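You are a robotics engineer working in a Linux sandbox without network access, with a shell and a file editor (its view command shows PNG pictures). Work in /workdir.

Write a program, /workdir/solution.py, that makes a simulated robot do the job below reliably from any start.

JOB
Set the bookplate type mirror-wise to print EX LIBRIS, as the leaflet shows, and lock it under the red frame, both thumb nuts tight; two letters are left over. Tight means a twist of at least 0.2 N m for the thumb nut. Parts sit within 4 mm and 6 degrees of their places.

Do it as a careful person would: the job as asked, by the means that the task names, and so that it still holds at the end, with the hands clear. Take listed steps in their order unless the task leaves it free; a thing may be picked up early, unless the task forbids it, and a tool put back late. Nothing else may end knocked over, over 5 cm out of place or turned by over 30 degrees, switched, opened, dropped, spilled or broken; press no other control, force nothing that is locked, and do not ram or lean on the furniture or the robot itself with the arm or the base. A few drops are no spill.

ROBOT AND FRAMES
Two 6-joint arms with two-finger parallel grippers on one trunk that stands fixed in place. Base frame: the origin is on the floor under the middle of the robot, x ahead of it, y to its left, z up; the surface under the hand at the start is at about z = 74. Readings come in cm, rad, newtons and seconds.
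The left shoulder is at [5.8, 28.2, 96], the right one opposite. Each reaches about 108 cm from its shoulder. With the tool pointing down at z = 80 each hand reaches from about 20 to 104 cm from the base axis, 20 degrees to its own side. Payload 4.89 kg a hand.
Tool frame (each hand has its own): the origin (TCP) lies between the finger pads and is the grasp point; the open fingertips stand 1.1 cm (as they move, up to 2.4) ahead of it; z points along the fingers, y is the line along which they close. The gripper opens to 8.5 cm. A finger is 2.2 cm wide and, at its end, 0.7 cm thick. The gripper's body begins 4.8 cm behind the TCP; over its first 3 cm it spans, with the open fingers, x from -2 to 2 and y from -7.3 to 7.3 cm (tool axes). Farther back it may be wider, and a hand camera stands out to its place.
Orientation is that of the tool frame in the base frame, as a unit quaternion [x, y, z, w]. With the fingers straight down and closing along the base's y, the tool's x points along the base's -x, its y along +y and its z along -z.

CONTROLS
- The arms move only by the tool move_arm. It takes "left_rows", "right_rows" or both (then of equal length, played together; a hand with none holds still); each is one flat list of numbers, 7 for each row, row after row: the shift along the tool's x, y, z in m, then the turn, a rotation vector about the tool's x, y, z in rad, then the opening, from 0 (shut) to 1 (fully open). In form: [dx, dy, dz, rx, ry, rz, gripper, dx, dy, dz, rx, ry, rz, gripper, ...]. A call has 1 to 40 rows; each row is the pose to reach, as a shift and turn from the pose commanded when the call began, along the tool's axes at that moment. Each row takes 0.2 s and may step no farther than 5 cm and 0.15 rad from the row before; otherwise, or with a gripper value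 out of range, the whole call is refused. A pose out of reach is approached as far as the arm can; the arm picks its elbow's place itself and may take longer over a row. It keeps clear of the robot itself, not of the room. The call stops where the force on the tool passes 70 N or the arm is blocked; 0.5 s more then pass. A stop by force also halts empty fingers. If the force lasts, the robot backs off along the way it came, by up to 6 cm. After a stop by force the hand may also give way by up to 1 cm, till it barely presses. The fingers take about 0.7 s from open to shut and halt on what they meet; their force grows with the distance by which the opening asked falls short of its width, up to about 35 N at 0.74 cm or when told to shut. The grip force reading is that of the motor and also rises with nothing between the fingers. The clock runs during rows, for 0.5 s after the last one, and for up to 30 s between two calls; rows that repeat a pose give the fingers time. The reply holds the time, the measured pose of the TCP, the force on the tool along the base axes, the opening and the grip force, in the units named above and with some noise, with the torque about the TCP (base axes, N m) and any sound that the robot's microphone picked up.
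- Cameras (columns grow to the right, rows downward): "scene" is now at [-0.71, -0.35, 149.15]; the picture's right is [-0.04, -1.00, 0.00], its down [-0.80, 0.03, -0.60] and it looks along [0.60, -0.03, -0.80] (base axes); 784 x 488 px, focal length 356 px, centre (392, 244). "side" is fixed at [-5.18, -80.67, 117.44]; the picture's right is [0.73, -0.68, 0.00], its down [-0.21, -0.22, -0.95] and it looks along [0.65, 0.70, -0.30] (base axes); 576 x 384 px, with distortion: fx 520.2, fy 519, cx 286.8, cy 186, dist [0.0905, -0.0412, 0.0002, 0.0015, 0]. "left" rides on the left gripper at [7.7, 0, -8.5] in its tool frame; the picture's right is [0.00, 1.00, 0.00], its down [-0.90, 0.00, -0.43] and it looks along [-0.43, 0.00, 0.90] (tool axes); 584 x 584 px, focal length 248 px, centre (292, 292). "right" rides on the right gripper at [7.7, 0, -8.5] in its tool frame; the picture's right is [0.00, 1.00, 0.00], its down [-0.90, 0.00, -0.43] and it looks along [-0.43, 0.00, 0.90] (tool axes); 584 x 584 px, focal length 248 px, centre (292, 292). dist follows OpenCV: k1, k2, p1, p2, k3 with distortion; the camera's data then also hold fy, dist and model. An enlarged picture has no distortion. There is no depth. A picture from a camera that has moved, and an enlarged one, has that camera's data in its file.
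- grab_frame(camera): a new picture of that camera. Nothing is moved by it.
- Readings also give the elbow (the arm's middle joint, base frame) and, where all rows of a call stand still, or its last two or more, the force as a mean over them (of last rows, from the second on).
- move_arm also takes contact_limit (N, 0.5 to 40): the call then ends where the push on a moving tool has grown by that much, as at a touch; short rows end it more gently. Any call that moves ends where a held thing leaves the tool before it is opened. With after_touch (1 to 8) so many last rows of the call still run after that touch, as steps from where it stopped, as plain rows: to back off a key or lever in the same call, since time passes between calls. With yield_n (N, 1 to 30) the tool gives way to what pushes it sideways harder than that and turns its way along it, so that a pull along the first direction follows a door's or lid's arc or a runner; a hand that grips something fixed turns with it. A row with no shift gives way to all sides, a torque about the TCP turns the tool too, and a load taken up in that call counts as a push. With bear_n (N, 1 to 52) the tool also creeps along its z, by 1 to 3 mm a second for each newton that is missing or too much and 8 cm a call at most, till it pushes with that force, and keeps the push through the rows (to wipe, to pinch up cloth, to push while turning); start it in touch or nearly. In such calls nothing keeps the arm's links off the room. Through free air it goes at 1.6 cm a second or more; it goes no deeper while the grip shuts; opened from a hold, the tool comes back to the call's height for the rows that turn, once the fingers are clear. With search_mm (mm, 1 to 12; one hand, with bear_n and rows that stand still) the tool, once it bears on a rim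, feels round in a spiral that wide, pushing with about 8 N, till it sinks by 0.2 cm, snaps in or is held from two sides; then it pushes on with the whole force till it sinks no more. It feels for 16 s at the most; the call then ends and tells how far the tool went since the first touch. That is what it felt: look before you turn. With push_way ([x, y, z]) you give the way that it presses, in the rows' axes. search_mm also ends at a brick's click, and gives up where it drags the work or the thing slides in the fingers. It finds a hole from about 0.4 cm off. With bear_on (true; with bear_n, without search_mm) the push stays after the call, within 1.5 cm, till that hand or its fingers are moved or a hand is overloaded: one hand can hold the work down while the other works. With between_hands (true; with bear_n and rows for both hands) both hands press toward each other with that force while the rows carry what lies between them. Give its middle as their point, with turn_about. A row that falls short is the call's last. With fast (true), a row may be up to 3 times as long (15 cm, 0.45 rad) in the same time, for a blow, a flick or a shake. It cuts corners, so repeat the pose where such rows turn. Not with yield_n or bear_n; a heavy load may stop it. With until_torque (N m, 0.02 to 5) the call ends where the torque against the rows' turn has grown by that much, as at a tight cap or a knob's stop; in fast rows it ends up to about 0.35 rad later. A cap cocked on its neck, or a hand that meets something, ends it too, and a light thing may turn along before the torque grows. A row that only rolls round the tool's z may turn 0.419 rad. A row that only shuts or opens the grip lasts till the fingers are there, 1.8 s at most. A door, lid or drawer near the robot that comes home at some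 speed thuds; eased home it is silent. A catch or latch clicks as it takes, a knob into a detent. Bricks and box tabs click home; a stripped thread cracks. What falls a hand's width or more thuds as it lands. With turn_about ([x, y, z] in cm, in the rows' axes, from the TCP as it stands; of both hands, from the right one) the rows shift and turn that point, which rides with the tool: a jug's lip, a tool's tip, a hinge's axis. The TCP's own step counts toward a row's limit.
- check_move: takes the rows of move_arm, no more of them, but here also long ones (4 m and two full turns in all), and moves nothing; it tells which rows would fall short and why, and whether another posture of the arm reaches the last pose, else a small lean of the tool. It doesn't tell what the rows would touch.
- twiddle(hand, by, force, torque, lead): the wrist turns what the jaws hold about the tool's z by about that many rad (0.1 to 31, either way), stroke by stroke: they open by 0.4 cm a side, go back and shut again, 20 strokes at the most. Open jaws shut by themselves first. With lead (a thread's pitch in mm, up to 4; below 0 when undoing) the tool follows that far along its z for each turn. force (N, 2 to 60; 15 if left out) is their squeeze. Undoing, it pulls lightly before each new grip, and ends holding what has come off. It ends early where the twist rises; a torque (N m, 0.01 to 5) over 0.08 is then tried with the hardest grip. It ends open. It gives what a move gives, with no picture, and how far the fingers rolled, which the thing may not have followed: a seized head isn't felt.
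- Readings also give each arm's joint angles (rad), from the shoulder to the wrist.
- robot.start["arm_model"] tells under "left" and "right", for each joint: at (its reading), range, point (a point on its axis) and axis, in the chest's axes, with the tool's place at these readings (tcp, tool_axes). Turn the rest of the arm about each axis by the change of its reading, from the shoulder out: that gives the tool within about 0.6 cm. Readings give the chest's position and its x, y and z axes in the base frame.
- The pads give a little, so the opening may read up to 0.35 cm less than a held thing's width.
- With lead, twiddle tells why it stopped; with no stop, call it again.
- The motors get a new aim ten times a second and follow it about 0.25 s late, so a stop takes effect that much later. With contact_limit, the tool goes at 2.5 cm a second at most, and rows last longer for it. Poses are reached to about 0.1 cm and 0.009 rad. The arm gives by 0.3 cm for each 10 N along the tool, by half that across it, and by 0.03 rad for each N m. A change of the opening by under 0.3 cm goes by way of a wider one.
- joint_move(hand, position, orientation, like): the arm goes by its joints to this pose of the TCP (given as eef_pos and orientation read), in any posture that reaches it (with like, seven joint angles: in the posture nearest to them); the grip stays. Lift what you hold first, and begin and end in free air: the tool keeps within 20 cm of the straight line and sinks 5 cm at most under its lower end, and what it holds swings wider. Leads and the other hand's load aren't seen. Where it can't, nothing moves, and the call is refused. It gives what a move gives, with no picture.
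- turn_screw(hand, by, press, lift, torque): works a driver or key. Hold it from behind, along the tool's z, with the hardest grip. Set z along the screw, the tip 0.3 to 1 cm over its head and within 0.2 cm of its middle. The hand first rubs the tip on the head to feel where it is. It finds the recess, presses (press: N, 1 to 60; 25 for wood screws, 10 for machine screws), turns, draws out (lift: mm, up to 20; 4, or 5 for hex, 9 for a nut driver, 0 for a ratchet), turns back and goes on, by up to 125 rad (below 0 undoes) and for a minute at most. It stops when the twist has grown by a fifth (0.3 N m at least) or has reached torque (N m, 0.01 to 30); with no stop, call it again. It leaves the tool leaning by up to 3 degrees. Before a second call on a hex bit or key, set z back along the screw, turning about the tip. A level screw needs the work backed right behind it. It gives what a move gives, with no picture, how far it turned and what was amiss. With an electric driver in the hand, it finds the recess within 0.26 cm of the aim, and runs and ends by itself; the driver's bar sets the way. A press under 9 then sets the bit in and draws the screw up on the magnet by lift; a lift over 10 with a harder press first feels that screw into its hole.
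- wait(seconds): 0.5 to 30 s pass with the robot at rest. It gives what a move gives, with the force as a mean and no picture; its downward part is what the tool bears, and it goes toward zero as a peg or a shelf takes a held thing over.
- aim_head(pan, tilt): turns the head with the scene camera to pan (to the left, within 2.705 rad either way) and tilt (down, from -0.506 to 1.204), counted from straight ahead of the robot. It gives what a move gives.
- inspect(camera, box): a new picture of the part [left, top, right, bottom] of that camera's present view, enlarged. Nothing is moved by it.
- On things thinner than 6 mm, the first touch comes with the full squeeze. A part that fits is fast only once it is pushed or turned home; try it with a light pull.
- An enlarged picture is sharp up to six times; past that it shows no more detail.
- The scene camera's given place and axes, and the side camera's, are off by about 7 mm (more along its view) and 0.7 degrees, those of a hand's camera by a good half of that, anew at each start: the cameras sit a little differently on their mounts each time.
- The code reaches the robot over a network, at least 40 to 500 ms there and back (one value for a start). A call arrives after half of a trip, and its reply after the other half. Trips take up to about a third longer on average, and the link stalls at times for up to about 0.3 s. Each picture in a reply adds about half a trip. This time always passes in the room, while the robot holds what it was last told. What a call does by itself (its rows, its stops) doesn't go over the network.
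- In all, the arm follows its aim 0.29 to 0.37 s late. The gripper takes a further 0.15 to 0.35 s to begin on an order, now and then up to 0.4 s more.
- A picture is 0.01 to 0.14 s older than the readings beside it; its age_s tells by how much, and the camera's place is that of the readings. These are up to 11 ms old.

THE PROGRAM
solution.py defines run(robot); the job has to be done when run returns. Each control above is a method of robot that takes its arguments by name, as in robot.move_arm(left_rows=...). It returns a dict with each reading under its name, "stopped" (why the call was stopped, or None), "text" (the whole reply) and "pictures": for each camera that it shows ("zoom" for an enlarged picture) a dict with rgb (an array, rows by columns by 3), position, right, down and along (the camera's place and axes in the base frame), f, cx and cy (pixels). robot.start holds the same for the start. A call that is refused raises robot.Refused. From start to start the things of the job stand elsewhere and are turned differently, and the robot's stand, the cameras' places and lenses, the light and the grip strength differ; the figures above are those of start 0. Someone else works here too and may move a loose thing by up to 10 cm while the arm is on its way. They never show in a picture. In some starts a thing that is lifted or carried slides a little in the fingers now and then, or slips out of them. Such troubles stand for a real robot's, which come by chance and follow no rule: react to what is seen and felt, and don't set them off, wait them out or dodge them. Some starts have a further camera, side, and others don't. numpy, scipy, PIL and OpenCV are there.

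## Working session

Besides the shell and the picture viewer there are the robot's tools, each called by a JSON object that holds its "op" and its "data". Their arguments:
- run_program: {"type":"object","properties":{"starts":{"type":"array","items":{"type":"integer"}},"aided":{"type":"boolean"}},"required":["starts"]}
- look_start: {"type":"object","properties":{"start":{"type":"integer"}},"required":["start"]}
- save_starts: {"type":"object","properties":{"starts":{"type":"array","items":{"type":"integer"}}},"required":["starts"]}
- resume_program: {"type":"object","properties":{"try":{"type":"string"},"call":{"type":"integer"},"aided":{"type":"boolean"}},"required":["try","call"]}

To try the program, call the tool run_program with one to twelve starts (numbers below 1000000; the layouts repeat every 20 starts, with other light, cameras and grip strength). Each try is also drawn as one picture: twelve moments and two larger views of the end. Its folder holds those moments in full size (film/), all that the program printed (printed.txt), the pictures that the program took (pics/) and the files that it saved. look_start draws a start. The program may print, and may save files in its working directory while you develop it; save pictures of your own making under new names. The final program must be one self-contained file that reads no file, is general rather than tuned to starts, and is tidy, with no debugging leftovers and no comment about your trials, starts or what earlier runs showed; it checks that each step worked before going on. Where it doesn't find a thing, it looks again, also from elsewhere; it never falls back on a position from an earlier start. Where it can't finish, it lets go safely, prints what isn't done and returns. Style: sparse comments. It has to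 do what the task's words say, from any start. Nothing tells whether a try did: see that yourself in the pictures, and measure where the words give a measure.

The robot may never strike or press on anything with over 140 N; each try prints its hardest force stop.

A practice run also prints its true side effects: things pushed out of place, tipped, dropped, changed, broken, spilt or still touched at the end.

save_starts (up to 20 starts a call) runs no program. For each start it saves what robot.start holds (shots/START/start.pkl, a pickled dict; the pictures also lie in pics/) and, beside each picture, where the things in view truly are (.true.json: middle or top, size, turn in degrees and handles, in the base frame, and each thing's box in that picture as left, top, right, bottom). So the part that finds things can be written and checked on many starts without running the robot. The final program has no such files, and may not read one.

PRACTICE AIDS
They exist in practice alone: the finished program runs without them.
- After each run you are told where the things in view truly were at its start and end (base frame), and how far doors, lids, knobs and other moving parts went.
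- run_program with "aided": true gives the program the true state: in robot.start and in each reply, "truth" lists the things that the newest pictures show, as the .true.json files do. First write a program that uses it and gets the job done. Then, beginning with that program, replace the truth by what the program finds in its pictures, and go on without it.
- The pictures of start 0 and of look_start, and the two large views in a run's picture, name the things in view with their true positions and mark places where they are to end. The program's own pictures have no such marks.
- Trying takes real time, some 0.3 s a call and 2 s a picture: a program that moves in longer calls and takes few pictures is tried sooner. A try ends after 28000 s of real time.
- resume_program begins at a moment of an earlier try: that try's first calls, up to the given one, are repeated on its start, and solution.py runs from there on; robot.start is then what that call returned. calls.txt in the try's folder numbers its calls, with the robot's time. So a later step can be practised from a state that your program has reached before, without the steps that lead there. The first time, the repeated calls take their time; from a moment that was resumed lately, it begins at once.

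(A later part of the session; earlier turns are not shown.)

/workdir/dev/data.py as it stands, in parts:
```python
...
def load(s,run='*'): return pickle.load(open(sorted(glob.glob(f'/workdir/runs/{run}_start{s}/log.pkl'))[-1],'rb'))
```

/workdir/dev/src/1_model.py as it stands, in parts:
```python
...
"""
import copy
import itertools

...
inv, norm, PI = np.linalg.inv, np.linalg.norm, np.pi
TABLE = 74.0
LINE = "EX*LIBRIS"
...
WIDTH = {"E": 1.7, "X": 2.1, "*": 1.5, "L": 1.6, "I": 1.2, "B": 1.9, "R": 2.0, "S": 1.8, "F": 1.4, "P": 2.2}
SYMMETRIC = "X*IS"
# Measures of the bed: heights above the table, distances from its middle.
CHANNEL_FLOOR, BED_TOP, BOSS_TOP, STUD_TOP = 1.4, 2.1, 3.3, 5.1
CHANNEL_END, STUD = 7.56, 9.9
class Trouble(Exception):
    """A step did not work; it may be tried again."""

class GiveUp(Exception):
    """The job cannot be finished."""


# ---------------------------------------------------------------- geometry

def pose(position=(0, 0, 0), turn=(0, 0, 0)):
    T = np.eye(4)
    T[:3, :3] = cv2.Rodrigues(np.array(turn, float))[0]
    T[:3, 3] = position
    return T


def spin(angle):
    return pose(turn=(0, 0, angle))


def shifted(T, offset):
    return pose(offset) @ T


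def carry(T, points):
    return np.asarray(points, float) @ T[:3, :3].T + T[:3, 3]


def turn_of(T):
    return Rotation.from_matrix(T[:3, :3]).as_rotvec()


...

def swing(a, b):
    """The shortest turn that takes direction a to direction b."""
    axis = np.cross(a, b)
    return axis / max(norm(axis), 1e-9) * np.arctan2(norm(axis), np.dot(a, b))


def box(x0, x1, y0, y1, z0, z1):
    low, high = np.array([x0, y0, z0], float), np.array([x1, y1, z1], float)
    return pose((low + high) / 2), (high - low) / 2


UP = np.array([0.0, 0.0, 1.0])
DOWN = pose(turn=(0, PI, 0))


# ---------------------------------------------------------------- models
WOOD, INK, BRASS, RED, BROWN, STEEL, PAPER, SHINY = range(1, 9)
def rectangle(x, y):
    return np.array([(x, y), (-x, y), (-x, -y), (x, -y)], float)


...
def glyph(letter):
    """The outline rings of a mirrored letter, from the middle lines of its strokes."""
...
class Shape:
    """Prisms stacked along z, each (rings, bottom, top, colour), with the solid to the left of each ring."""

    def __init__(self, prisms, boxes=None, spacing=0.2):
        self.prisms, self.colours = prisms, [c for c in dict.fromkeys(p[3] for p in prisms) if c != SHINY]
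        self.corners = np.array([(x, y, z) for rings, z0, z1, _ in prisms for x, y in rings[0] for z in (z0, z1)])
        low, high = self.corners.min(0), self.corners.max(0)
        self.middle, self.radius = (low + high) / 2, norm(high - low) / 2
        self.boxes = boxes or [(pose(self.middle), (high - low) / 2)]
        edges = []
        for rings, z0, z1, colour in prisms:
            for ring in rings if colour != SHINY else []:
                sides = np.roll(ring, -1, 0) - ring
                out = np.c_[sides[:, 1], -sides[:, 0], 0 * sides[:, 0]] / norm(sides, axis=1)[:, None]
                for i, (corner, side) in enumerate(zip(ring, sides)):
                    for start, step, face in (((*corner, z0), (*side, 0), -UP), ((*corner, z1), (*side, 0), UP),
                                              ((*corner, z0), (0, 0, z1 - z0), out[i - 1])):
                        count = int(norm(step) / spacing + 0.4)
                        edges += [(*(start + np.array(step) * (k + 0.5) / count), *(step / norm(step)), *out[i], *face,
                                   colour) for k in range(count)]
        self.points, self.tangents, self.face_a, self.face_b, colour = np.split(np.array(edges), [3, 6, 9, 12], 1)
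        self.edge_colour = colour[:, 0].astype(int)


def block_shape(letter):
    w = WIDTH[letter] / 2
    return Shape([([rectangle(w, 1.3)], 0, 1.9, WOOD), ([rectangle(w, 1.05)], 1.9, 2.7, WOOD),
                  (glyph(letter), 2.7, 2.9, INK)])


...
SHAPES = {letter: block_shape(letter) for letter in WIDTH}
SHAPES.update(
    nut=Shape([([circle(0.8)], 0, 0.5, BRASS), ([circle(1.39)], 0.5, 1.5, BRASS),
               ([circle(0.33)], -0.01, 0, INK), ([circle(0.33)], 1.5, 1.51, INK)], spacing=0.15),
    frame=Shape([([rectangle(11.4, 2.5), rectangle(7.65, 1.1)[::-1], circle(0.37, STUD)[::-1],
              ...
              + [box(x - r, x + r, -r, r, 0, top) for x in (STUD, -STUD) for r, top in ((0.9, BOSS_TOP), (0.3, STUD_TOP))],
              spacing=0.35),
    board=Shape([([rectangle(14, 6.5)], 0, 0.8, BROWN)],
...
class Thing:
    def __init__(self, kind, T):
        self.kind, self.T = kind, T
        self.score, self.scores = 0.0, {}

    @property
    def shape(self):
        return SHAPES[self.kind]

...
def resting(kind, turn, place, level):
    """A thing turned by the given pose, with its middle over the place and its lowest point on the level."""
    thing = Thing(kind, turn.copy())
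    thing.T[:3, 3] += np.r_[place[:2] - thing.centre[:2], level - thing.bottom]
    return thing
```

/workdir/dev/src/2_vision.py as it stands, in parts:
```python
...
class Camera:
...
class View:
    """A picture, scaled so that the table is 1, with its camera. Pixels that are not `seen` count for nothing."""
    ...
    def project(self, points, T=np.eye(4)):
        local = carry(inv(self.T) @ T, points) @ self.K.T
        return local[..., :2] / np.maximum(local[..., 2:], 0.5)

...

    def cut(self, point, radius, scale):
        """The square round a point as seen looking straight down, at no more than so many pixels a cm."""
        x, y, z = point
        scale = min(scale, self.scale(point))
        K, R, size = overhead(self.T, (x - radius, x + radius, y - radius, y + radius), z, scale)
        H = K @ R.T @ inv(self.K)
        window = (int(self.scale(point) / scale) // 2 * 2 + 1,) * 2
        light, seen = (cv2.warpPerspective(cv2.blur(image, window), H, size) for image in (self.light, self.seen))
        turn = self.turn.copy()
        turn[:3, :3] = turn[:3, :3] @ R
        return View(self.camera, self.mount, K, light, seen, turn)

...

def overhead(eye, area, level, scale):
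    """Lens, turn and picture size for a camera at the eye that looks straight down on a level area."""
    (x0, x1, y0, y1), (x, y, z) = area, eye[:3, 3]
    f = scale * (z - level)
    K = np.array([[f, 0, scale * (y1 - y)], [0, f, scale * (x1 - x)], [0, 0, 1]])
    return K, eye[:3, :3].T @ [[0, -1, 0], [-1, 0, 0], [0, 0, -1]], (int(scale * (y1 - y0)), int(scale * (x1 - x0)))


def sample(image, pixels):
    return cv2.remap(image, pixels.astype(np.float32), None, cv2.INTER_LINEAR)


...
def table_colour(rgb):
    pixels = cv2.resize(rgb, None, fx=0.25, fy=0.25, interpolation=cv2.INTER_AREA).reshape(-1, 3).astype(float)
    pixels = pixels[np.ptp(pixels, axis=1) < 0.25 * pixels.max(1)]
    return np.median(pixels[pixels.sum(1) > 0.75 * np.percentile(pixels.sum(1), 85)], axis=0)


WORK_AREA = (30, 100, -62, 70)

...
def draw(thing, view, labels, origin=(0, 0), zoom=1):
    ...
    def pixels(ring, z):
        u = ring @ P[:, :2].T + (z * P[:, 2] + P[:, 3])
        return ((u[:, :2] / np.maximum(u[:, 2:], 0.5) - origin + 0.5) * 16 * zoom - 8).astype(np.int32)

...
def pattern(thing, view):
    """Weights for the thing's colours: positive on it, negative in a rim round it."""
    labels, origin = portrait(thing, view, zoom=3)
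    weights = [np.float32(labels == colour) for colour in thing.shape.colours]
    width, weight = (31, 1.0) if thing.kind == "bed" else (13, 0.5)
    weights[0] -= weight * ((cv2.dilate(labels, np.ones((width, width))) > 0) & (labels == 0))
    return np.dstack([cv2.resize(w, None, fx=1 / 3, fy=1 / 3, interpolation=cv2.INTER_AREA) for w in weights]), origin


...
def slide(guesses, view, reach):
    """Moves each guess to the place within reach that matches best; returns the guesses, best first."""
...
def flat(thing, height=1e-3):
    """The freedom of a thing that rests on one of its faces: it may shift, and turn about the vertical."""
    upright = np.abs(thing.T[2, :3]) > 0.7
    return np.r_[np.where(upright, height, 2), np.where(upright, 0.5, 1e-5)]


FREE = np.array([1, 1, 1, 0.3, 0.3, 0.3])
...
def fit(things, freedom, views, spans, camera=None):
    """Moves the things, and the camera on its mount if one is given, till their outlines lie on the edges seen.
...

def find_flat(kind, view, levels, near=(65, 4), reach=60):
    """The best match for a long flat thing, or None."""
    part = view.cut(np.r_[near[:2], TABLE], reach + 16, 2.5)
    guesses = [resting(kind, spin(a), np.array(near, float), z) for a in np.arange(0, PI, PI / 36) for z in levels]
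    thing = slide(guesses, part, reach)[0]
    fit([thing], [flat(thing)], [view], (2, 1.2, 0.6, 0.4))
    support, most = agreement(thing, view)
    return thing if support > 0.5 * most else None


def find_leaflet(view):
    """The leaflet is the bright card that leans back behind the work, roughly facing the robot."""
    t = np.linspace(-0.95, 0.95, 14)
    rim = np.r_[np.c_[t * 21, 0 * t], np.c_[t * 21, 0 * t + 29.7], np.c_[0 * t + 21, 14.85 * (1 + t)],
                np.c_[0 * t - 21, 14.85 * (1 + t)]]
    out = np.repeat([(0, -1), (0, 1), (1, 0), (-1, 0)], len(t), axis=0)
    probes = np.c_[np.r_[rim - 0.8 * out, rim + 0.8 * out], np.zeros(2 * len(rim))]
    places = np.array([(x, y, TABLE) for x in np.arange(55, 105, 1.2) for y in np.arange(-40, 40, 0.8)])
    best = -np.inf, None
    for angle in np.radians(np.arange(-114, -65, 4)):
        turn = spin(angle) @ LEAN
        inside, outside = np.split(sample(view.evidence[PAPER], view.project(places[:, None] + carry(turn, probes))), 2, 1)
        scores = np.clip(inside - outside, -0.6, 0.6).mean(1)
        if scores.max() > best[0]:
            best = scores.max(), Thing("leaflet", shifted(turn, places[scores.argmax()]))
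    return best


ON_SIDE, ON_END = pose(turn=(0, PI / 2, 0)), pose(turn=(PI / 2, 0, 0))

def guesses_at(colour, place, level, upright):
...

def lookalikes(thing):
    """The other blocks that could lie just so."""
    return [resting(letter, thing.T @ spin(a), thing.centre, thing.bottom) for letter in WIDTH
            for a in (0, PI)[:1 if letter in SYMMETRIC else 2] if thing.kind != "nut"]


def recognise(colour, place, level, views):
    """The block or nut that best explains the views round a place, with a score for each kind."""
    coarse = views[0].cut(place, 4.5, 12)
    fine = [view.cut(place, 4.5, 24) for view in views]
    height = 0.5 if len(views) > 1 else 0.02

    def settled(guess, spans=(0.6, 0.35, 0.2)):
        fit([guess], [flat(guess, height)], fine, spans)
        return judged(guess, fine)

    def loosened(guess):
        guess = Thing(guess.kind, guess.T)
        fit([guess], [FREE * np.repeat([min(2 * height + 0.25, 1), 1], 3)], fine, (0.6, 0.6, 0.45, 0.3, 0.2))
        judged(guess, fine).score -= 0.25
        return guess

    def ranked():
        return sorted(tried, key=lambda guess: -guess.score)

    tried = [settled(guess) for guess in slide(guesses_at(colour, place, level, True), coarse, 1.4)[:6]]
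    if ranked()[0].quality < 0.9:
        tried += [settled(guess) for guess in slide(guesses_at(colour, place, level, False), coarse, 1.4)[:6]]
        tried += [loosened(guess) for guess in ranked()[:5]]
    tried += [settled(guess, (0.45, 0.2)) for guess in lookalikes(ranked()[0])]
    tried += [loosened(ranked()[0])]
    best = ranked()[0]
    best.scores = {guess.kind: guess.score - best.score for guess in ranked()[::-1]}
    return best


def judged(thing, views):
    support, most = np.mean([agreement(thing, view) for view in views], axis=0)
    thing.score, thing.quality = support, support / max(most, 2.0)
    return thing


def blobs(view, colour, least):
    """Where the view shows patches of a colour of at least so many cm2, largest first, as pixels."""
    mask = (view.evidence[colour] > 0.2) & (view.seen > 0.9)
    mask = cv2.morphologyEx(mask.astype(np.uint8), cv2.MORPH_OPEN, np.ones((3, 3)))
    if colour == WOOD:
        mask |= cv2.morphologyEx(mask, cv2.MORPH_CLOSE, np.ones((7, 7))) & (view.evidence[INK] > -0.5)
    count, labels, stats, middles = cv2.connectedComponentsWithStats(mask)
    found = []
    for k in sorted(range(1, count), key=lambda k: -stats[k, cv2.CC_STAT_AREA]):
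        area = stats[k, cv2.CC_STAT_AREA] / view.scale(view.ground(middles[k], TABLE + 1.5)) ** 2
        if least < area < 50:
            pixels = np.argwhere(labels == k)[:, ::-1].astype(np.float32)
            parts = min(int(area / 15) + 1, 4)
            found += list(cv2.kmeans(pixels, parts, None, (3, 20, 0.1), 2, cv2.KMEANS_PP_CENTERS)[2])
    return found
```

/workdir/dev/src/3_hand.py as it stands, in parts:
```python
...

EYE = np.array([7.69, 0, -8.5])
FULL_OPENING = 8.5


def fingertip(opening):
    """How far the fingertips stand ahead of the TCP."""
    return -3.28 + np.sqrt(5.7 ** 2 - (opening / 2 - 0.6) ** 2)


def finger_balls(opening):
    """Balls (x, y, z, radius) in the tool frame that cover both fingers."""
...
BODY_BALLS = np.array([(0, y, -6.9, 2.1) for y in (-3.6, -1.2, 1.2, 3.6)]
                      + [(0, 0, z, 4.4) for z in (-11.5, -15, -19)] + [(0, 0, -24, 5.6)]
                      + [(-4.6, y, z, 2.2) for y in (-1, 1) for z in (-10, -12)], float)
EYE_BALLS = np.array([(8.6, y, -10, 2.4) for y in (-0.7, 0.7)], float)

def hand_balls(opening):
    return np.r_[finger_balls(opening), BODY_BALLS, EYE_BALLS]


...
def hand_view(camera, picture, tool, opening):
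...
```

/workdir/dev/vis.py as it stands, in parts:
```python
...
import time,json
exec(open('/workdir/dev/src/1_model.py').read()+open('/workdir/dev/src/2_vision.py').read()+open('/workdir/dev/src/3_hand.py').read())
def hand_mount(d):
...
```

```bash
cd /workdir; python - <<'E'
import pickle,numpy as np
np.set_printoptions(suppress=True,precision=3,linewidth=200)
S=pickle.load(open('shots/3/start.pkl','rb'))
for h in('left','right'):
    m=S['arm_model'][h]
    for k,v in m.items(): print(h,k,np.array(v).tolist() if k!='joints' else v)
print([ (k,S[k]) for k in S if 'chest' in k or 'head' in k])
E
cat runs/006_start0/calls.txt | cut -c1-150 | tail -22; grep -i -A3 twiddle runs/006_start0/printed.txt | cut -c1-600 | head -20
```

```text
left at [-0.13771, 0.10664, 0.0, 1.58563, 1.69245, 1.57045, -0.13753]
left range [[-2.96706, 2.96706], [-1.65806, 1.95477], [0.0, 0.0], [0.03491, 2.86234], [-1.15192, 4.76475], [-2.96706, 2.96706], [-3.05433, 3.05433]]
left point [[6.0, 42.0, 0.0], [7.9, 28.33, 0.0], [7.9, 28.33, 0.0], [10.58, 41.93, 42.26], [49.12, 47.27, 37.51], [50.87, 34.69, 37.51], [60.77, 36.06, 27.51]]
left axis [[0.0, 0.0, -1.0], [-0.1373, 0.9905, 0.0], [0.0, 0.0, 0.0], [-0.1373, 0.9905, 0.0], [0.1373, -0.9905, 0.0], [0.9905, 0.1373, 0.0002], [-0.0003, 0.0003, 1.0]]
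left slides [False, False, False, False, False, False, False]
left tcp [60.78, 36.06, 13.31]
left tool_axes [[-1.0, -0.0002, -0.0003], [-0.0002, 1.0, -0.0003], [0.0003, -0.0003, -1.0]]
right at [0.13509, 0.11327, 0.0, 1.64829, 1.76174, 1.5708, 0.13509]
right range [[-2.96706, 2.96706], [-1.65806, 1.95477], [0.0, 0.0], [0.03491, 2.86234], [-1.15192, 4.76475], [-2.96706, 2.96706], [-3.05433, 3.05433]]
right point [[6.0, -42.0, 0.0], [4.14, -28.33, 0.0], [4.14, -28.33, 0.0], [10.67, -40.66, 42.23], [48.81, -35.47, 34.79], [47.09, -22.89, 34.79], [57.0, -21.54, 24.79]]
right axis [[0.0, 0.0, 1.0], [-0.1347, 0.9909, 0.0], [0.0, 0.0, 0.0], [-0.1347, 0.9909, 0.0], [0.1347, -0.9909, 0.0], [-0.9909, -0.1347, 0.0], [0.0, 0.0, -1.0]]
right slides [False, False, False, False, False, False, False]
right tcp [57.0, -21.54, 10.59]
right tool_axes [[-1.0, 0.0, 0.0], [0.0, 1.0, 0.0], [0.0, 0.0, -1.0]]
[('chest position', [-0.0, -0.0, 96.01]), ('chest axes', [[1.0, 0.0, 0.0], [0.0, 1.0, 0.0], [0.0, 0.0, 1.0]]), ('head pan, tilt', [-0.077, 0.918])]
44 70.6 s move_arm
45 72.9 s move_arm
46 74.8 s move_arm
47 74.8 s inspect
48 77.6 s move_arm
49 79.1 s move_arm
50 80.4 s move_arm
51 81.7 s move_arm
52 83.0 s move_arm
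53 84.3 s move_arm
54 84.4 s inspect
55 86.8 s move_arm
56 86.8 s inspect
57 87.9 s wait
58 154.4 s twiddle
59 154.5 s inspect
60 219.6 s twiddle
61 219.7 s inspect
62 257.0 s twiddle
63 257.0 s inspect
64 270.1 s twiddle
65 270.1 s inspect
twiddle 110 t 154.4 [41.59, -10.21, 81.13] [0.907, 0.421, 0.0, -0.007] F [0.0, 1.0, 0.1] M [0.0, -0.01, 0.01] w 3.93 0.1 j6 2.709 None ['fingers rolled: 17.977', 'strokes: 7']
[{'name': 'type bed', 'centre': [51.5, -9.9, 76.6], 'size': [23.2, 7.0, 5.1], 'yaw': -178.0, 'tilt': 0, 'foot_top_z': [74.0, 79.1]}, {'name': 'thumb nut', 'centre': [41.6, -10.2, 79.0], 'size': [2.8, 2.8, 1.5], 'yaw': -108.0, 'tilt': 0, 'foot_top_z': [78.2, 79.7]}, {'name': 'thumb nut', 'centre': [58.8, -31.2, 75.5], 'size': [2.8, 2.8, 1.5], 'yaw': 45.0, 'tilt': 0, 'foot_top_z': [74.8, 76.3]}] ['stopped', 'text', 't', 'chest position', 'chest axes', 'head pan, tilt', 'fingers rolled', 'strokes', 'truth', 'pictures']
twiddle 107 t 219.6 [41.6, -10.15, 80.95] [0.906, 0.422, 0.001, -0.004] F [-0.1, 0.4, -0.9] M [-0.01, 0.01, 0.0] w 3.93 0.1 j6 2.71 None ['fingers rolled: 15.708', 'strokes: 6']
[{'name': 'type bed', 'centre': [51.5, -9.9, 76.6], 'size': [23.2, 7.0, 5.1], 'yaw': -178.0, 'tilt': 0, 'foot_top_z': [74.0, 79.1]}, {'name': 'thumb nut', 'centre': [41.6, -10.2, 78.7], 'size': [2.8, 2.8, 1.5], 'yaw': 73.0, 'tilt': 0, 'foot_top_z': [78.0, 79.5]}, {'name': 'thumb nut', 'centre': [58.8, -31.2, 75.5], 'size': [2.8, 2.8, 1.5], 'yaw': 45.0, 'tilt': 0, 'foot_top_z': [74.8, 76.3]}] ['stopped', 'text', 't', 'chest position', 'chest axes', 'head pan, tilt', 'fingers rolled', 'strokes', 'truth', 'pictures']
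twiddle 49 t 257.0 [41.57, -10.17, 80.92] [-0.199, 0.98, 0.004, 0.004] F [-0.3, -1.1, 0.1] M [0.02, -0.01, 0.01] w 4.0 0.1 j6 0.042 the twist at the wrist rose to the torque asked for ['fingers rolled: 4.049', 'strokes: 4', 'stopped: the twist at the wrist rose to the torque asked for']
[{'name': 'type bed', 'centre': [51.5, -9.9, 76.6], 'size': [23.2, 7.0, 5.1], 'yaw': -178.0, 'tilt': 0, 'foot_top_z': [74.0, 79.1]}, {'name': 'thumb nut', 'centre': [41.6, -10.2, 78.7], 'size': [2.8, 2.8, 1.5], 'yaw': -180.0, 'tilt': 0, 'foot_top_z': [77.9, 79.4]}, {'name': 'thumb nut', 'centre': [58.8, -31.2, 75.5], 'size': [2.8, 2.8, 1.5], 'yaw': 45.0, 'tilt': 0, 'foot_top_z': [74.8, 76.3]}] ['stopped', 'text', 't', 'chest position', 'chest axes', 'head pan, tilt', 'fingers rolled', 'strokes', 'truth', 'pictures']
twiddle 21 t 270.1 [41.57, -10.17, 80.93] [-0.172, 0.985, 0.003, 0.005] F [0.1, -0.8, 0.2] M [0.01, -0.01, 0.04] w 3.95 0.0 j6 0.096 the twist at the wrist rose to the torque asked for ['fingers rolled: 0.0', 'strokes: 2', 'stopped: the twist at the wrist rose to the torque asked for']
[{'name': 'type bed', 'centre': [51.4, -9.9, 76.6], 'size': [23.2, 7.0, 5.1], 'yaw': -178.0, 'tilt': 0, 'foot_top_z': [74.0, 79.1]}, {'name': 'thumb nut', 'centre': [41.6, -10.2, 78.7], 'size': [2.8, 2.8, 1.5], 'yaw': 177.0, 'tilt': 0, 'foot_top_z': [77.9, 79.4]}, {'name': 'thumb nut', 'centre': [58.8, -31.2, 75.5], 'size': [2.8, 2.8, 1.5], 'yaw': 45.0, 'tilt': 0, 'foot_top_z': [74.8, 76.3]}] ['stopped', 'text', 't', 'chest position', 'chest axes', 'head pan, tilt', 'fingers rolled', 'strokes', 'truth', 'pictures']
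```

```bash
cd /workdir; python - <<'E'
p='dev/src/1_model.py'; s=open(p).read()
s=s.replace('''    def __init__(self, prisms, boxes=None, spacing=0.2):
        self.prisms, self.colours = prisms, [c for c in dict.fromkeys(p[3] for p in prisms) if c != SHINY]
''','''    def __init__(self, prisms, boxes=None, spacing=0.2, rim=(13, 0.5), edgeless=SHINY):
        self.prisms, self.rim = prisms, rim
        self.colours = [c for c in dict.fromkeys(p[3] for p in prisms) if c != SHINY]
''')
s=s.replace("for ring in rings if colour != SHINY else []:","for ring in rings if colour != edgeless else []:")
s=s.replace('''    w = WIDTH[letter] / 2
    return Shape([([rectangle(w, 1.3)], 0, 1.9, WOOD), ([rectangle(w, 1.05)], 1.9, 2.7, WOOD),
                  (glyph(letter), 2.7, 2.9, INK)])
''','''    """Rounded edges make a block look slightly smaller than it is."""
    w, e = WIDTH[letter] / 2, 0.025
    return Shape([([rectangle(w - e, 1.3 - e)], e, 1.9, WOOD), ([rectangle(w - e, 1.05 - e)], 1.9, 2.7, WOOD),
                  (glyph(letter), 2.7, 2.9, INK)], [box(-w, w, -1.3, 1.3, 0, 2.9)])


def face_shape(letter):
    """What shows of a block in the line."""
    return Shape([([rectangle(WIDTH[letter] / 2, 1.0)], 2.69, 2.7, WOOD), (glyph(letter), 2.7, 2.9, INK)],
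                 spacing=0.12, rim=(1, 0), edgeless=WOOD)
''')
s=s.replace("SHAPES.update(\n","SHAPES.update(\n    {\"face \" + letter: face_shape(letter) for letter in LINE},\n")
s=s.replace("              spacing=0.35),","              spacing=0.35, rim=(31, 1.0)),")
s=s.replace('''        self.score, self.scores = 0.0, {}
''','''        self.score, self.quality, self.scores = 0.0, 0.0, {}
''')
s=s.replace('''def swing(a, b):
    """The shortest turn that takes direction a to direction b."""
    axis = np.cross(a, b)
    return axis / max(norm(axis), 1e-9) * np.arctan2(norm(axis), np.dot(a, b))
''','''def unit(vector):
    return vector / max(norm(vector), 1e-9)


def swing(a, b):
    """The shortest turn that takes direction a to direction b."""
    axis = np.cross(a, b)
    return unit(axis) * np.arctan2(norm(axis), np.dot(a, b))


def apart(A, B):
    """Distance and angle between two poses."""
    return norm(A[:3, 3] - B[:3, 3]), np.arccos(np.clip(((A[:3, :3] * B[:3, :3]).sum() - 1) / 2, -1, 1))


def blend(A, B, share):
    return shifted(A @ pose(turn=share * turn_of(inv(A) @ B)), share * (B[:3, 3] - A[:3, 3]))
''')
s=s.replace("CHANNEL_FLOOR, BED_TOP, BOSS_TOP, STUD_TOP = 1.4, 2.1, 3.3, 5.1","CHANNEL_FLOOR, BED_TOP, BOSS_TOP, FRAME_TOP, THREAD_START, STUD_TOP = 1.4, 2.1, 3.3, 3.9, 4.57, 5.1")
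s=s.replace('''class GiveUp(Exception):
    """The job cannot be finished."""


''','')
open(p,'w').write(s)

p='dev/src/2_vision.py'; s=open(p).read()
a=s.index('    def cut('); b=s.index('def overhead')
s=s[:a]+'''    def warped(self, K, R, size, shrink):
        H, window = K @ R.T @ inv(self.K), (int(shrink) // 2 * 2 + 1,) * 2
        light, seen = (cv2.warpPerspective(cv2.blur(image, window), H, size) for image in (self.light, self.seen))
        turn = self.turn.copy()
        turn[:3, :3] = turn[:3, :3] @ R
        return View(self.camera, self.mount, K, light, seen, turn)

    def cut(self, point, radius, scale):
        """The square round a point, at no more than so many pixels a cm."""
        scale, sight = min(scale, self.scale(point)), carry(inv(self.T), point)
        f, half = scale * norm(sight), int(scale * radius)
        K = np.array([[f, 0, half], [0, f, half], [0, 0, 1]])
        return self.warped(K, pose(turn=swing(UP, sight))[:3, :3], (2 * half, 2 * half), self.scale(point) / scale)

    def without(self, things, sparing=None):
        """The view with these things blanked out, but for where the spared thing stands before them."""
        labels = np.zeros(self.seen.shape, np.uint8)
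        for thing in sorted(things + [sparing] * bool(sparing), key=lambda t: -norm(t.centre - self.T[:3, 3])):
            layer = np.zeros_like(labels) if thing is sparing else labels
            draw(thing, self, layer)
            if thing is sparing:
                labels[layer > 0] = 0
        view = copy.copy(self)
        view.seen = self.seen * (cv2.dilate(labels, np.ones((3, 3))) == 0)
        return view


'''+s[b:]
s=s.replace('''    width, weight = (31, 1.0) if thing.kind == "bed" else (13, 0.5)
''','''    width, weight = thing.shape.rim
''')
s=s.replace("WORK_AREA = (30, 100, -62, 70)","WORK_AREA = (24, 102, -62, 70)")
a=s.index('def find_flat'); b=s.index('def find_leaflet')
s=s[:a]+'''def find_flat(kind, view, levels):
    """The best match for a long flat thing anywhere in the map of the table, or None."""
    middle, reach = np.array([63, 4, TABLE]), 60
    coarse = view.warped(*overhead(view.T, (-13, 139, -72, 80), TABLE, 2.5), view.scale(middle) / 2.5)
    guesses = [resting(kind, spin(a), middle, z) for a in np.arange(0, PI, PI / 36) for z in levels]
    thing = slide(guesses, coarse, reach)[0]
    fit([thing], [flat(thing)], [view], (2, 1.2, 0.6, 0.4))
    return thing if judged(thing, [view]).quality > 0.45 else None


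def find_front_edge(view):
    """The x at which the bare table begins."""
    points = np.array([[(x, y, TABLE) for y in range(-20, 21)] for x in np.arange(WORK_AREA[0] + 1, 60, 0.5)])
    bare = (sample(view.light, view.project(points)).min(2) > 0.7).mean(1) > 0.7
    return points[np.argmax(bare[:-1] & bare[1:]), 0, 0]


'''+s[b:]
s=s.replace('''    best = -np.inf, None
''','''    best = 0.1, None
''').replace("places[scores.argmax()]))\n    return best\n","places[scores.argmax()]))\n    return best[1]\n")
a=s.index('ON_SIDE, ON_END'); b=s.index('def lookalikes')
s=s[:a]+'''def guesses_at(colour, place, level, stance):
    turns = [spin(a) for a in np.arange(0, 2 * PI, PI / 10)]
    leans = [pose(turn=0.35 * turn[:3, 0]) for turn in turns[::5]]
    if colour == BRASS:
        faces = {"standing": [turns[0], DOWN], "lying": [turn @ ON_SIDE for turn in turns],
                 "leaning": [lean @ face for lean in leans for face in (turns[0], DOWN)]}[stance]
        return [resting("nut", face, place, level) for face in faces]
    if stance == "lying":
        faces = [turn @ face for face in (ON_SIDE, ON_END) for turn in turns] + [turn @ DOWN for turn in turns[:10]]
        return [resting(letter, face, place, level) for letter in "IEX" for face in faces]
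    return [resting(letter, turn @ lean, place, level) for letter in WIDTH
            for turn in turns[:10 if letter in SYMMETRIC else 20]
            for lean in (leans if stance == "leaning" else turns[:1])]


'''+s[b:]
a=s.index('def recognise'); b=s.index('def judged')
s=s[:a]+'''def recognise(colour, place, level, views, former=None):
    """The block or nut that best explains the views round a place, with a score for each kind."""
    coarse = views[0].cut(place, 4.5, 12)
    fine = [view.cut(place, 4.5, 24) for view in views]
    height = 0.3 if len(views) > 1 else 0.02

    def settled(guess, spans=(0.6, 0.35, 0.2)):
        fit([guess], [flat(guess, height)], fine, spans)
        return judged(guess, fine)

    def loosened(guess):
        guess = Thing(guess.kind, guess.T)
        fit([guess], [FREE * np.repeat([2 * height + 0.25, 1], 3)], fine, (0.6, 0.6, 0.45, 0.3, 0.2))
        return judged(guess, fine)

    def ranked():
        """A thing more likely rests on a face than not."""
        return sorted(tried, key=lambda guess: 0.3 * (np.abs(guess.T[2, :3]).max() < 0.99999) - guess.score)

    tried = [loosened(former)] if former else []
    for stance, good_enough in (("standing", 0.87), ("lying", 0.8), ("leaning", 0)):
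        tried += [settled(guess) for guess in slide(guesses_at(colour, place, level, stance), coarse, 1.4)[:6]]
        if ranked()[0].quality > good_enough > 0.85:
            break
        tried += [loosened(guess) for guess in sorted(tried[-6:], key=lambda guess: -guess.score)[:3]]
        if ranked()[0].quality > good_enough:
            break
    tried += [settled(guess, (0.45, 0.2)) for guess in lookalikes(ranked()[0])]
    tried += [loosened(ranked()[0])]
    best = ranked()[0]
    best.scores = {guess.kind: min(guess.score - best.score, 0) for guess in sorted(tried, key=lambda g: g.score)}
    return best


'''+s[b:]
s=s.replace('''    thing.score, thing.quality = support, support / max(most, 2.0)
''','''    thing.score, thing.quality = support, support / max(most, 1.0)
''')
s=s.replace('''def blobs(view, colour, least):
    """Where the view shows patches of a colour of at least so many cm2, largest first, as pixels."""''','''def blobs(view, colour):
    """The pixels at which the view shows patches of a colour that are of the size of a block or nut."""''').replace("if least < area < 50:","if 1.5 < area < 50:")
open(p,'w').write(s)
p='dev/src/1_model.py'; s=open(p).read()
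s=s.replace("DOWN = pose(turn=(0, PI, 0))\n","DOWN = pose(turn=(0, PI, 0))\nON_SIDE, ON_END = pose(turn=(0, PI / 2, 0)), pose(turn=(PI / 2, 0, 0))\n")
open(p,'w').write(s)

p='dev/src/3_hand.py'; s=open(p).read()
s=s.replace("EYE = np.array([7.69, 0, -8.5])\n","EYE = np.array([7.69, 0, -8.5])\nEYE_AXES = np.array([(0, 1, 0), (-0.903, 0, -0.429), (-0.429, 0, 0.903)])\nEYE_PIXELS, EYE_FOCUS = 584, 248\n")
s=s.replace('''def hand_balls(opening):
    return np.r_[finger_balls(opening), BODY_BALLS, EYE_BALLS]
''','''@functools.cache
def hand_balls(opening):
    """The hand with a safety margin round it."""
    return np.r_[finger_balls(opening) + (0, 0, 0, 0.1), np.r_[BODY_BALLS, EYE_BALLS] + (0, 0, 0, 0.8)]
''')
s=s.rstrip()+'''


class Arm:
    """One arm with its readings, and the thing that it holds (load) in its place in the tool frame (hold)."""

    def __init__(self, robot, name):
        self.robot, self.name, self.side = robot, name, 1 if name == "left" else -1
        self.camera, self.opening = Camera(), FULL_OPENING
        self.load = self.hold = self.held_width = None
        self.home = shifted(DOWN, (42, 56 * self.side, 112))
        self.read(robot.start)

    def read(self, reply):
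        self.T = pose(reply[self.name + "_eef_pos"], Rotation.from_quat(reply[self.name + "_orientation"]).as_rotvec())
        self.width = reply[self.name + "_grip_width"]
        if self.load:
            self.load.T = self.T @ self.hold
            if self.width < self.held_width - 0.8:
                self.load = None
                raise Trouble("a part slipped out of the fingers")

    def wrist(self, position, z):
        """The tool's x at zero roll, the wrist joints, and their place in the arm's plane, from the shoulder."""
        centre = position - 24.2 * z
        d = centre - (6, 42 * self.side, 96)
        azimuth = np.arctan2(d[1], d[0]) + self.side * np.arcsin(13.4 / max(norm(d[:2]), 13.4))
        across = np.array([-np.sin(azimuth), np.cos(azimuth), 0])
        inward = unit(np.cross(across, z))
        joint, d = centre + 10 * inward, d + 10 * inward
        return inward, np.array([joint, joint + 12.7 * self.side * across]), (np.cross(d, across)[2], d[2])

    def roll(self, T):
        inward = self.wrist(T[:3, 3], T[:3, 2])[0]
        return np.arctan2(-inward @ T[:3, 1], inward @ T[:3, 0])

    def posed(self, position, z, roll):
        inward = self.wrist(position, z)[0]
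        T = pose(position)
        T[:3, :3] = np.c_[inward, np.cross(z, inward), z]
        return T @ spin(roll)

    def reaches(self, T):
        out, up = self.wrist(T[:3, 3], T[:3, 2])[2]
        return out > 14 and np.hypot(out, up) < 80.5 and abs(self.roll(T)) < 2.9

    def balls(self, T, opening, loaded=False):
        hand, joints = hand_balls(round(opening, 1)), self.wrist(T[:3, 3], T[:3, 2])[1]
        balls = np.r_[np.c_[carry(T, hand[:, :3]), hand[:, 3]], np.c_[joints, (6.6, 6.6)]]
        if loaded and self.load:
            points = carry(T @ self.hold, self.load.shape.points[::5])
            balls = np.r_[balls, np.c_[points, np.full(len(points), 0.1)]]
        return balls

    def steps(self, A, B):
        """Poses from A to B that are a row apart and keep the wrist within its range."""
        first, last = self.roll(A), self.roll(B)
        count = 1
        while True:
            poses = [self.posed(A[:3, 3] + t * (B[:3, 3] - A[:3, 3]), unit(A[:3, 2] + t * (B[:3, 2] - A[:3, 2])),
                                first + t * (last - first)) for t in np.linspace(0, 1, count + 1)]
            excess = np.max([np.divide(apart(a, b), (3.8, 0.125)) for a, b in zip(poses, poses[1:])])
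            if excess <= 1 and count * 0.25 >= abs(last - first):
                return poses[1:]
            count = max(count + 1, int(count * excess))

    def play(self, poses, **options):
        """Moves through the poses; tells whether the move was stopped."""
        for k in range(0, len(poses), 22):
            steps = [inv(self.T) @ T for T in poses[k:k + 22]]
            rows = [float(n) for step in steps for n in (*step[:3, 3] / 100, *turn_of(step), self.opening / FULL_OPENING)]
            reply = self.robot.move_arm(**{self.name + "_rows": rows}, **options)
            self.read(reply)
            if reply["stopped"]:
                return True
        return False

    def move(self, goal):
        self.play(self.steps(self.T, goal) + [goal])

    def align(self, goal):
        """Takes out what is left of a move's error."""
        for gain in (1, 0.8, 0.6, 0.5):
            if norm((self.T - goal)[:2, 3]) < 0.04 and np.less(apart(self.T, goal), (0.12, 0.004)).all():
                return
            self.play([blend(self.T, goal, gain)] * 2)

    def feel(self, goal, force, step=0.4):
        """Goes straight for the goal till it touches something; returns by how much it fell short."""
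        way = goal[:3, 3] - self.T[:3, 3]
        count = int(max(np.divide(apart(self.T, goal), (step, 0.05)))) + 1
        self.play([blend(self.T, goal, (k + 1) / count) for k in range(count)], contact_limit=force)
        return (goal[:3, 3] - self.T[:3, 3]) @ unit(way)

    def set_fingers(self, opening):
        self.opening = opening
        self.play([self.T] * 2)

    def release(self):
        thing, self.load = self.load, None
        self.set_fingers(min(self.width + 1.1, FULL_OPENING))
        return thing

    def look(self, point=None, radius=None):
        """A view from the hand's camera, enlarged round a point if one is given."""
        if point is not None:
            x, y, z = EYE_AXES @ (carry(inv(self.T), point) - EYE)
            half = np.clip(EYE_FOCUS * radius / max(z, 1), 48, EYE_PIXELS / 2)
            u, v = np.clip(EYE_PIXELS / 2 + EYE_FOCUS * np.array([x, y]) / max(z, 1), half, EYE_PIXELS - half)
            reply = self.robot.inspect(camera=self.name, box=[int(n) for n in (u - half, v - half, u + half, v + half)])
        else:
            reply = self.robot.grab_frame(camera=self.name)
        picture = reply["pictures"][self.name if point is None else "zoom"]
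        if self.camera.white is None:
            self.camera.white = table_colour(picture["rgb"])
        return hand_view(self.camera, picture, self.T, self.width)


'''
open(p,'w').write(s)
p='dev/src/1_model.py'; s=open(p).read(); s=s.replace("import itertools","import functools\nimport itertools"); open(p,'w').write(s)
E
cat > dev/src/4_plan.py <<'E'
# ---------------------------------------------------------------- planning

Grip = collections.namedtuple("Grip", "tool width opening thing")


class Room:
    """What the hand must keep clear of: the table, the things on it and the back of the table."""

    def __init__(self, things, back):
        boxes = [(thing.T @ T, half) for thing in things for T, half in thing.shape.boxes]
        boxes.append(box(back, back + 40, -100, 100, TABLE, TABLE + 24))
        self.frames, self.halves = np.array([inv(T) for T, _ in boxes]), np.array([half for _, half in boxes])

    def distances(self, points):
        local = points @ self.frames[:, :3, :3].transpose(0, 2, 1) + self.frames[:, None, :3, 3]
        return norm(np.maximum(np.abs(local) - self.halves[:, None], 0), axis=2).min(0)

    def admits(self, arm, T, opening, loaded=False, slack=0.0):
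        balls = arm.balls(T, opening, loaded)
        return ((balls[:, 2] - balls[:, 3] > TABLE - slack).all() and arm.reaches(T)
                and (self.distances(balls[:, :3]) > np.maximum(balls[:, 3] - slack, 0)).all())

    def opening_for(self, arm, T, width):
        """An opening with which the hand can come in along its fingers and shut on that width, or None."""
        for opening in (width + 1.3, width + 0.8) if self.admits(arm, T, width) else ():
            if all(self.admits(arm, backed(T, distance), opening) for distance in (0, 1.5, APPROACH)):
                return opening


APPROACH = 3.5


def backed(T, distance):
    return T @ pose((0, 0, -distance))


def lean_of(T):
    return np.arccos(np.clip(-T[2, 2], -1, 1))


def pinch(tips, closing, approach, width):
    """The tool pose that has the fingertips at a point."""
    T = pose(np.subtract(tips, fingertip(width) * approach))
    T[:3, :3] = np.c_[np.cross(closing, approach), closing, approach]
    return T


def symmetries(kind):
    count = 24 if kind == "nut" else 2 if kind == "frame" or kind in SYMMETRIC else 1
    return [spin(2 * PI * k / count) for k in range(count)]


def roll_cost(arm, T):
    return 0.1 * arm.roll(T) ** 2


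def setting_grip(arm, thing, goals, room, room_at_goal):
    """A grip from above with which the thing can go straight to one of the goals, and that goal; or None."""
    if thing.kind == "nut":
        width, tips = 2.7, [(0, 0, 0.72)]
    elif thing.kind == "frame":
        width, tips = 5.0, [(x, 0, z) for x in (0, -2, 2) for z in (-0.4, 0.15)]
    else:
        # The fingers are wider than a block and must not touch its neighbour in the line.
        width, tips = 2.6, [(WIDTH[thing.kind] / 2 - 1.25, 0, 0.95)]
    options = []
    for turn, (rank, point), sign in itertools.product(symmetries(thing.kind), enumerate(tips), (1, -1)):
        G = pinch(point, np.array([0, sign, 0]), -UP, width)
        T = thing.T @ turn @ G
        for goal in goals if lean_of(T) < 0.7 else ():
            cost = rank + roll_cost(arm, T) + roll_cost(arm, goal @ G) + 0.02 * abs(arm.roll(T) - arm.roll(arm.T))
            options.append((cost, T, thing.T @ turn, goal, G))
    for _, T, turned, goal, G in sorted(options, key=lambda option: option[0]):
        opening = room.opening_for(arm, T, width)
        if opening and all(room_at_goal.admits(arm, backed(goal @ G, d), width + 1.1) for d in (0, 5)):
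            return Grip(T, width, opening, turned), goal


def stances(kind):
    """The ways in which a thing can be put down, with what each costs; upright is the one wanted."""
    lying = [] if kind == "frame" else [ON_SIDE, inv(ON_SIDE), ON_END, inv(ON_END)]
    return [(0, np.eye(4))] + [(4, face) for face in lying] + [(8, DOWN)]


def landing(arm, kind, hold, width, face, spots, room):
    """A tool pose that puts a held thing down on that face at one of the spots, or None."""
    for spot in spots:
        poses = [resting(kind, spin(a) @ face, spot, TABLE).T @ inv(hold) for a in np.arange(0, 2 * PI, PI / 8)]
        hand = hand_balls(round(width, 1))
        if lean_of(poses[0]) > 1.05 or (carry(poses[0], hand[:, :3])[:, 2] - hand[:, 3]).min() < TABLE:
            return None
        for T in sorted(poses, key=lambda T: roll_cost(arm, T) + 0.05 * abs(arm.roll(T) - arm.roll(arm.T))):
            if room.opening_for(arm, T, width):
                return T


def turning_grip(arm, thing, spots, room):
    """A grip with which the thing can be put down in the clear, upright if that can be done in one go; or None."""
    if thing.kind == "nut":
        sides = [(1, 2.75, (-0.35, 0.35, 0.5, 1.5))]
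    elif thing.kind == "frame":
        sides = [(1, 5.0, (-1.1, 1.1, 0, 0.6))]
    else:
        w = WIDTH[thing.kind]
        sides = [(1, 2.6, (-w / 2, w / 2, 0, 1.9)), (0, w, (-1.1, 1.1, 0, 2.7))]
    options = []
    for turn, (axis, width, (u0, u1, z0, z1)) in itertools.product(symmetries(thing.kind)[:12], sides):
        turned, closing = thing.T @ turn, np.eye(3)[axis]
        if abs(turned[2, axis]) > (0.14 if thing.kind == "nut" and thing.tilt > 0.7 else 0.6):
            continue
        face = np.array([u * np.eye(3)[1 - axis] + z * UP for u in np.linspace(u0, u1, 7) for z in np.linspace(z0, z1, 7)])
        steepest = unit(turned[2, axis] * closing - turned[2, :3])
        for tilt in np.radians([0, -20, 20, -35, 35, -40, 40, -45, 45, -50, 50, -55, 55]):
            approach = carry(pose(turn=tilt * closing), steepest)
            sideways = np.cross(closing, approach)
            for depth, aside in itertools.product((0.9, 0.6, 0.3, 0, -0.3), (0, -0.35, 0.35, -0.7, 0.7)):
                tips = face.mean(0) + depth * approach + aside * sideways
                covered = np.mean(((face - tips) @ approach < 0) & (np.abs((face - tips) @ sideways) < 1.1))
                for sign, (price, stance) in itertools.product((1, -1), stances(thing.kind)) if covered > 0.3 else ():
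                    leans = np.arccos(np.clip([-turned[2, :3] @ approach, -stance[2, :3] @ approach], -1, 1))
                    if leans.max() < 1.0:
                        cost = price + (leans ** 2).sum() - 1.5 * covered + 0.1 * abs(aside) + 0.3 * (axis == 0)
                        options.append((cost, turned, tips, sign * closing, approach, width, stance))
    best, limit = None, np.inf
    for cost, turned, tips, closing, approach, width, stance in sorted(options, key=lambda option: option[0]):
        if cost >= limit:
            break
        G = pinch(tips, closing, approach, width)
        T = turned @ G
        cost += 0.5 * roll_cost(arm, T)
        opening = cost < limit and room.opening_for(arm, T, width)
        if opening and landing(arm, thing.kind, inv(G), width, stance, spots, room) is not None:
            best, limit = Grip(T, width, opening, turned), cost
    return best


E
sed -i 's/^import copy/import collections\nimport copy/' dev/src/1_model.py
```

```text
(no output)
```

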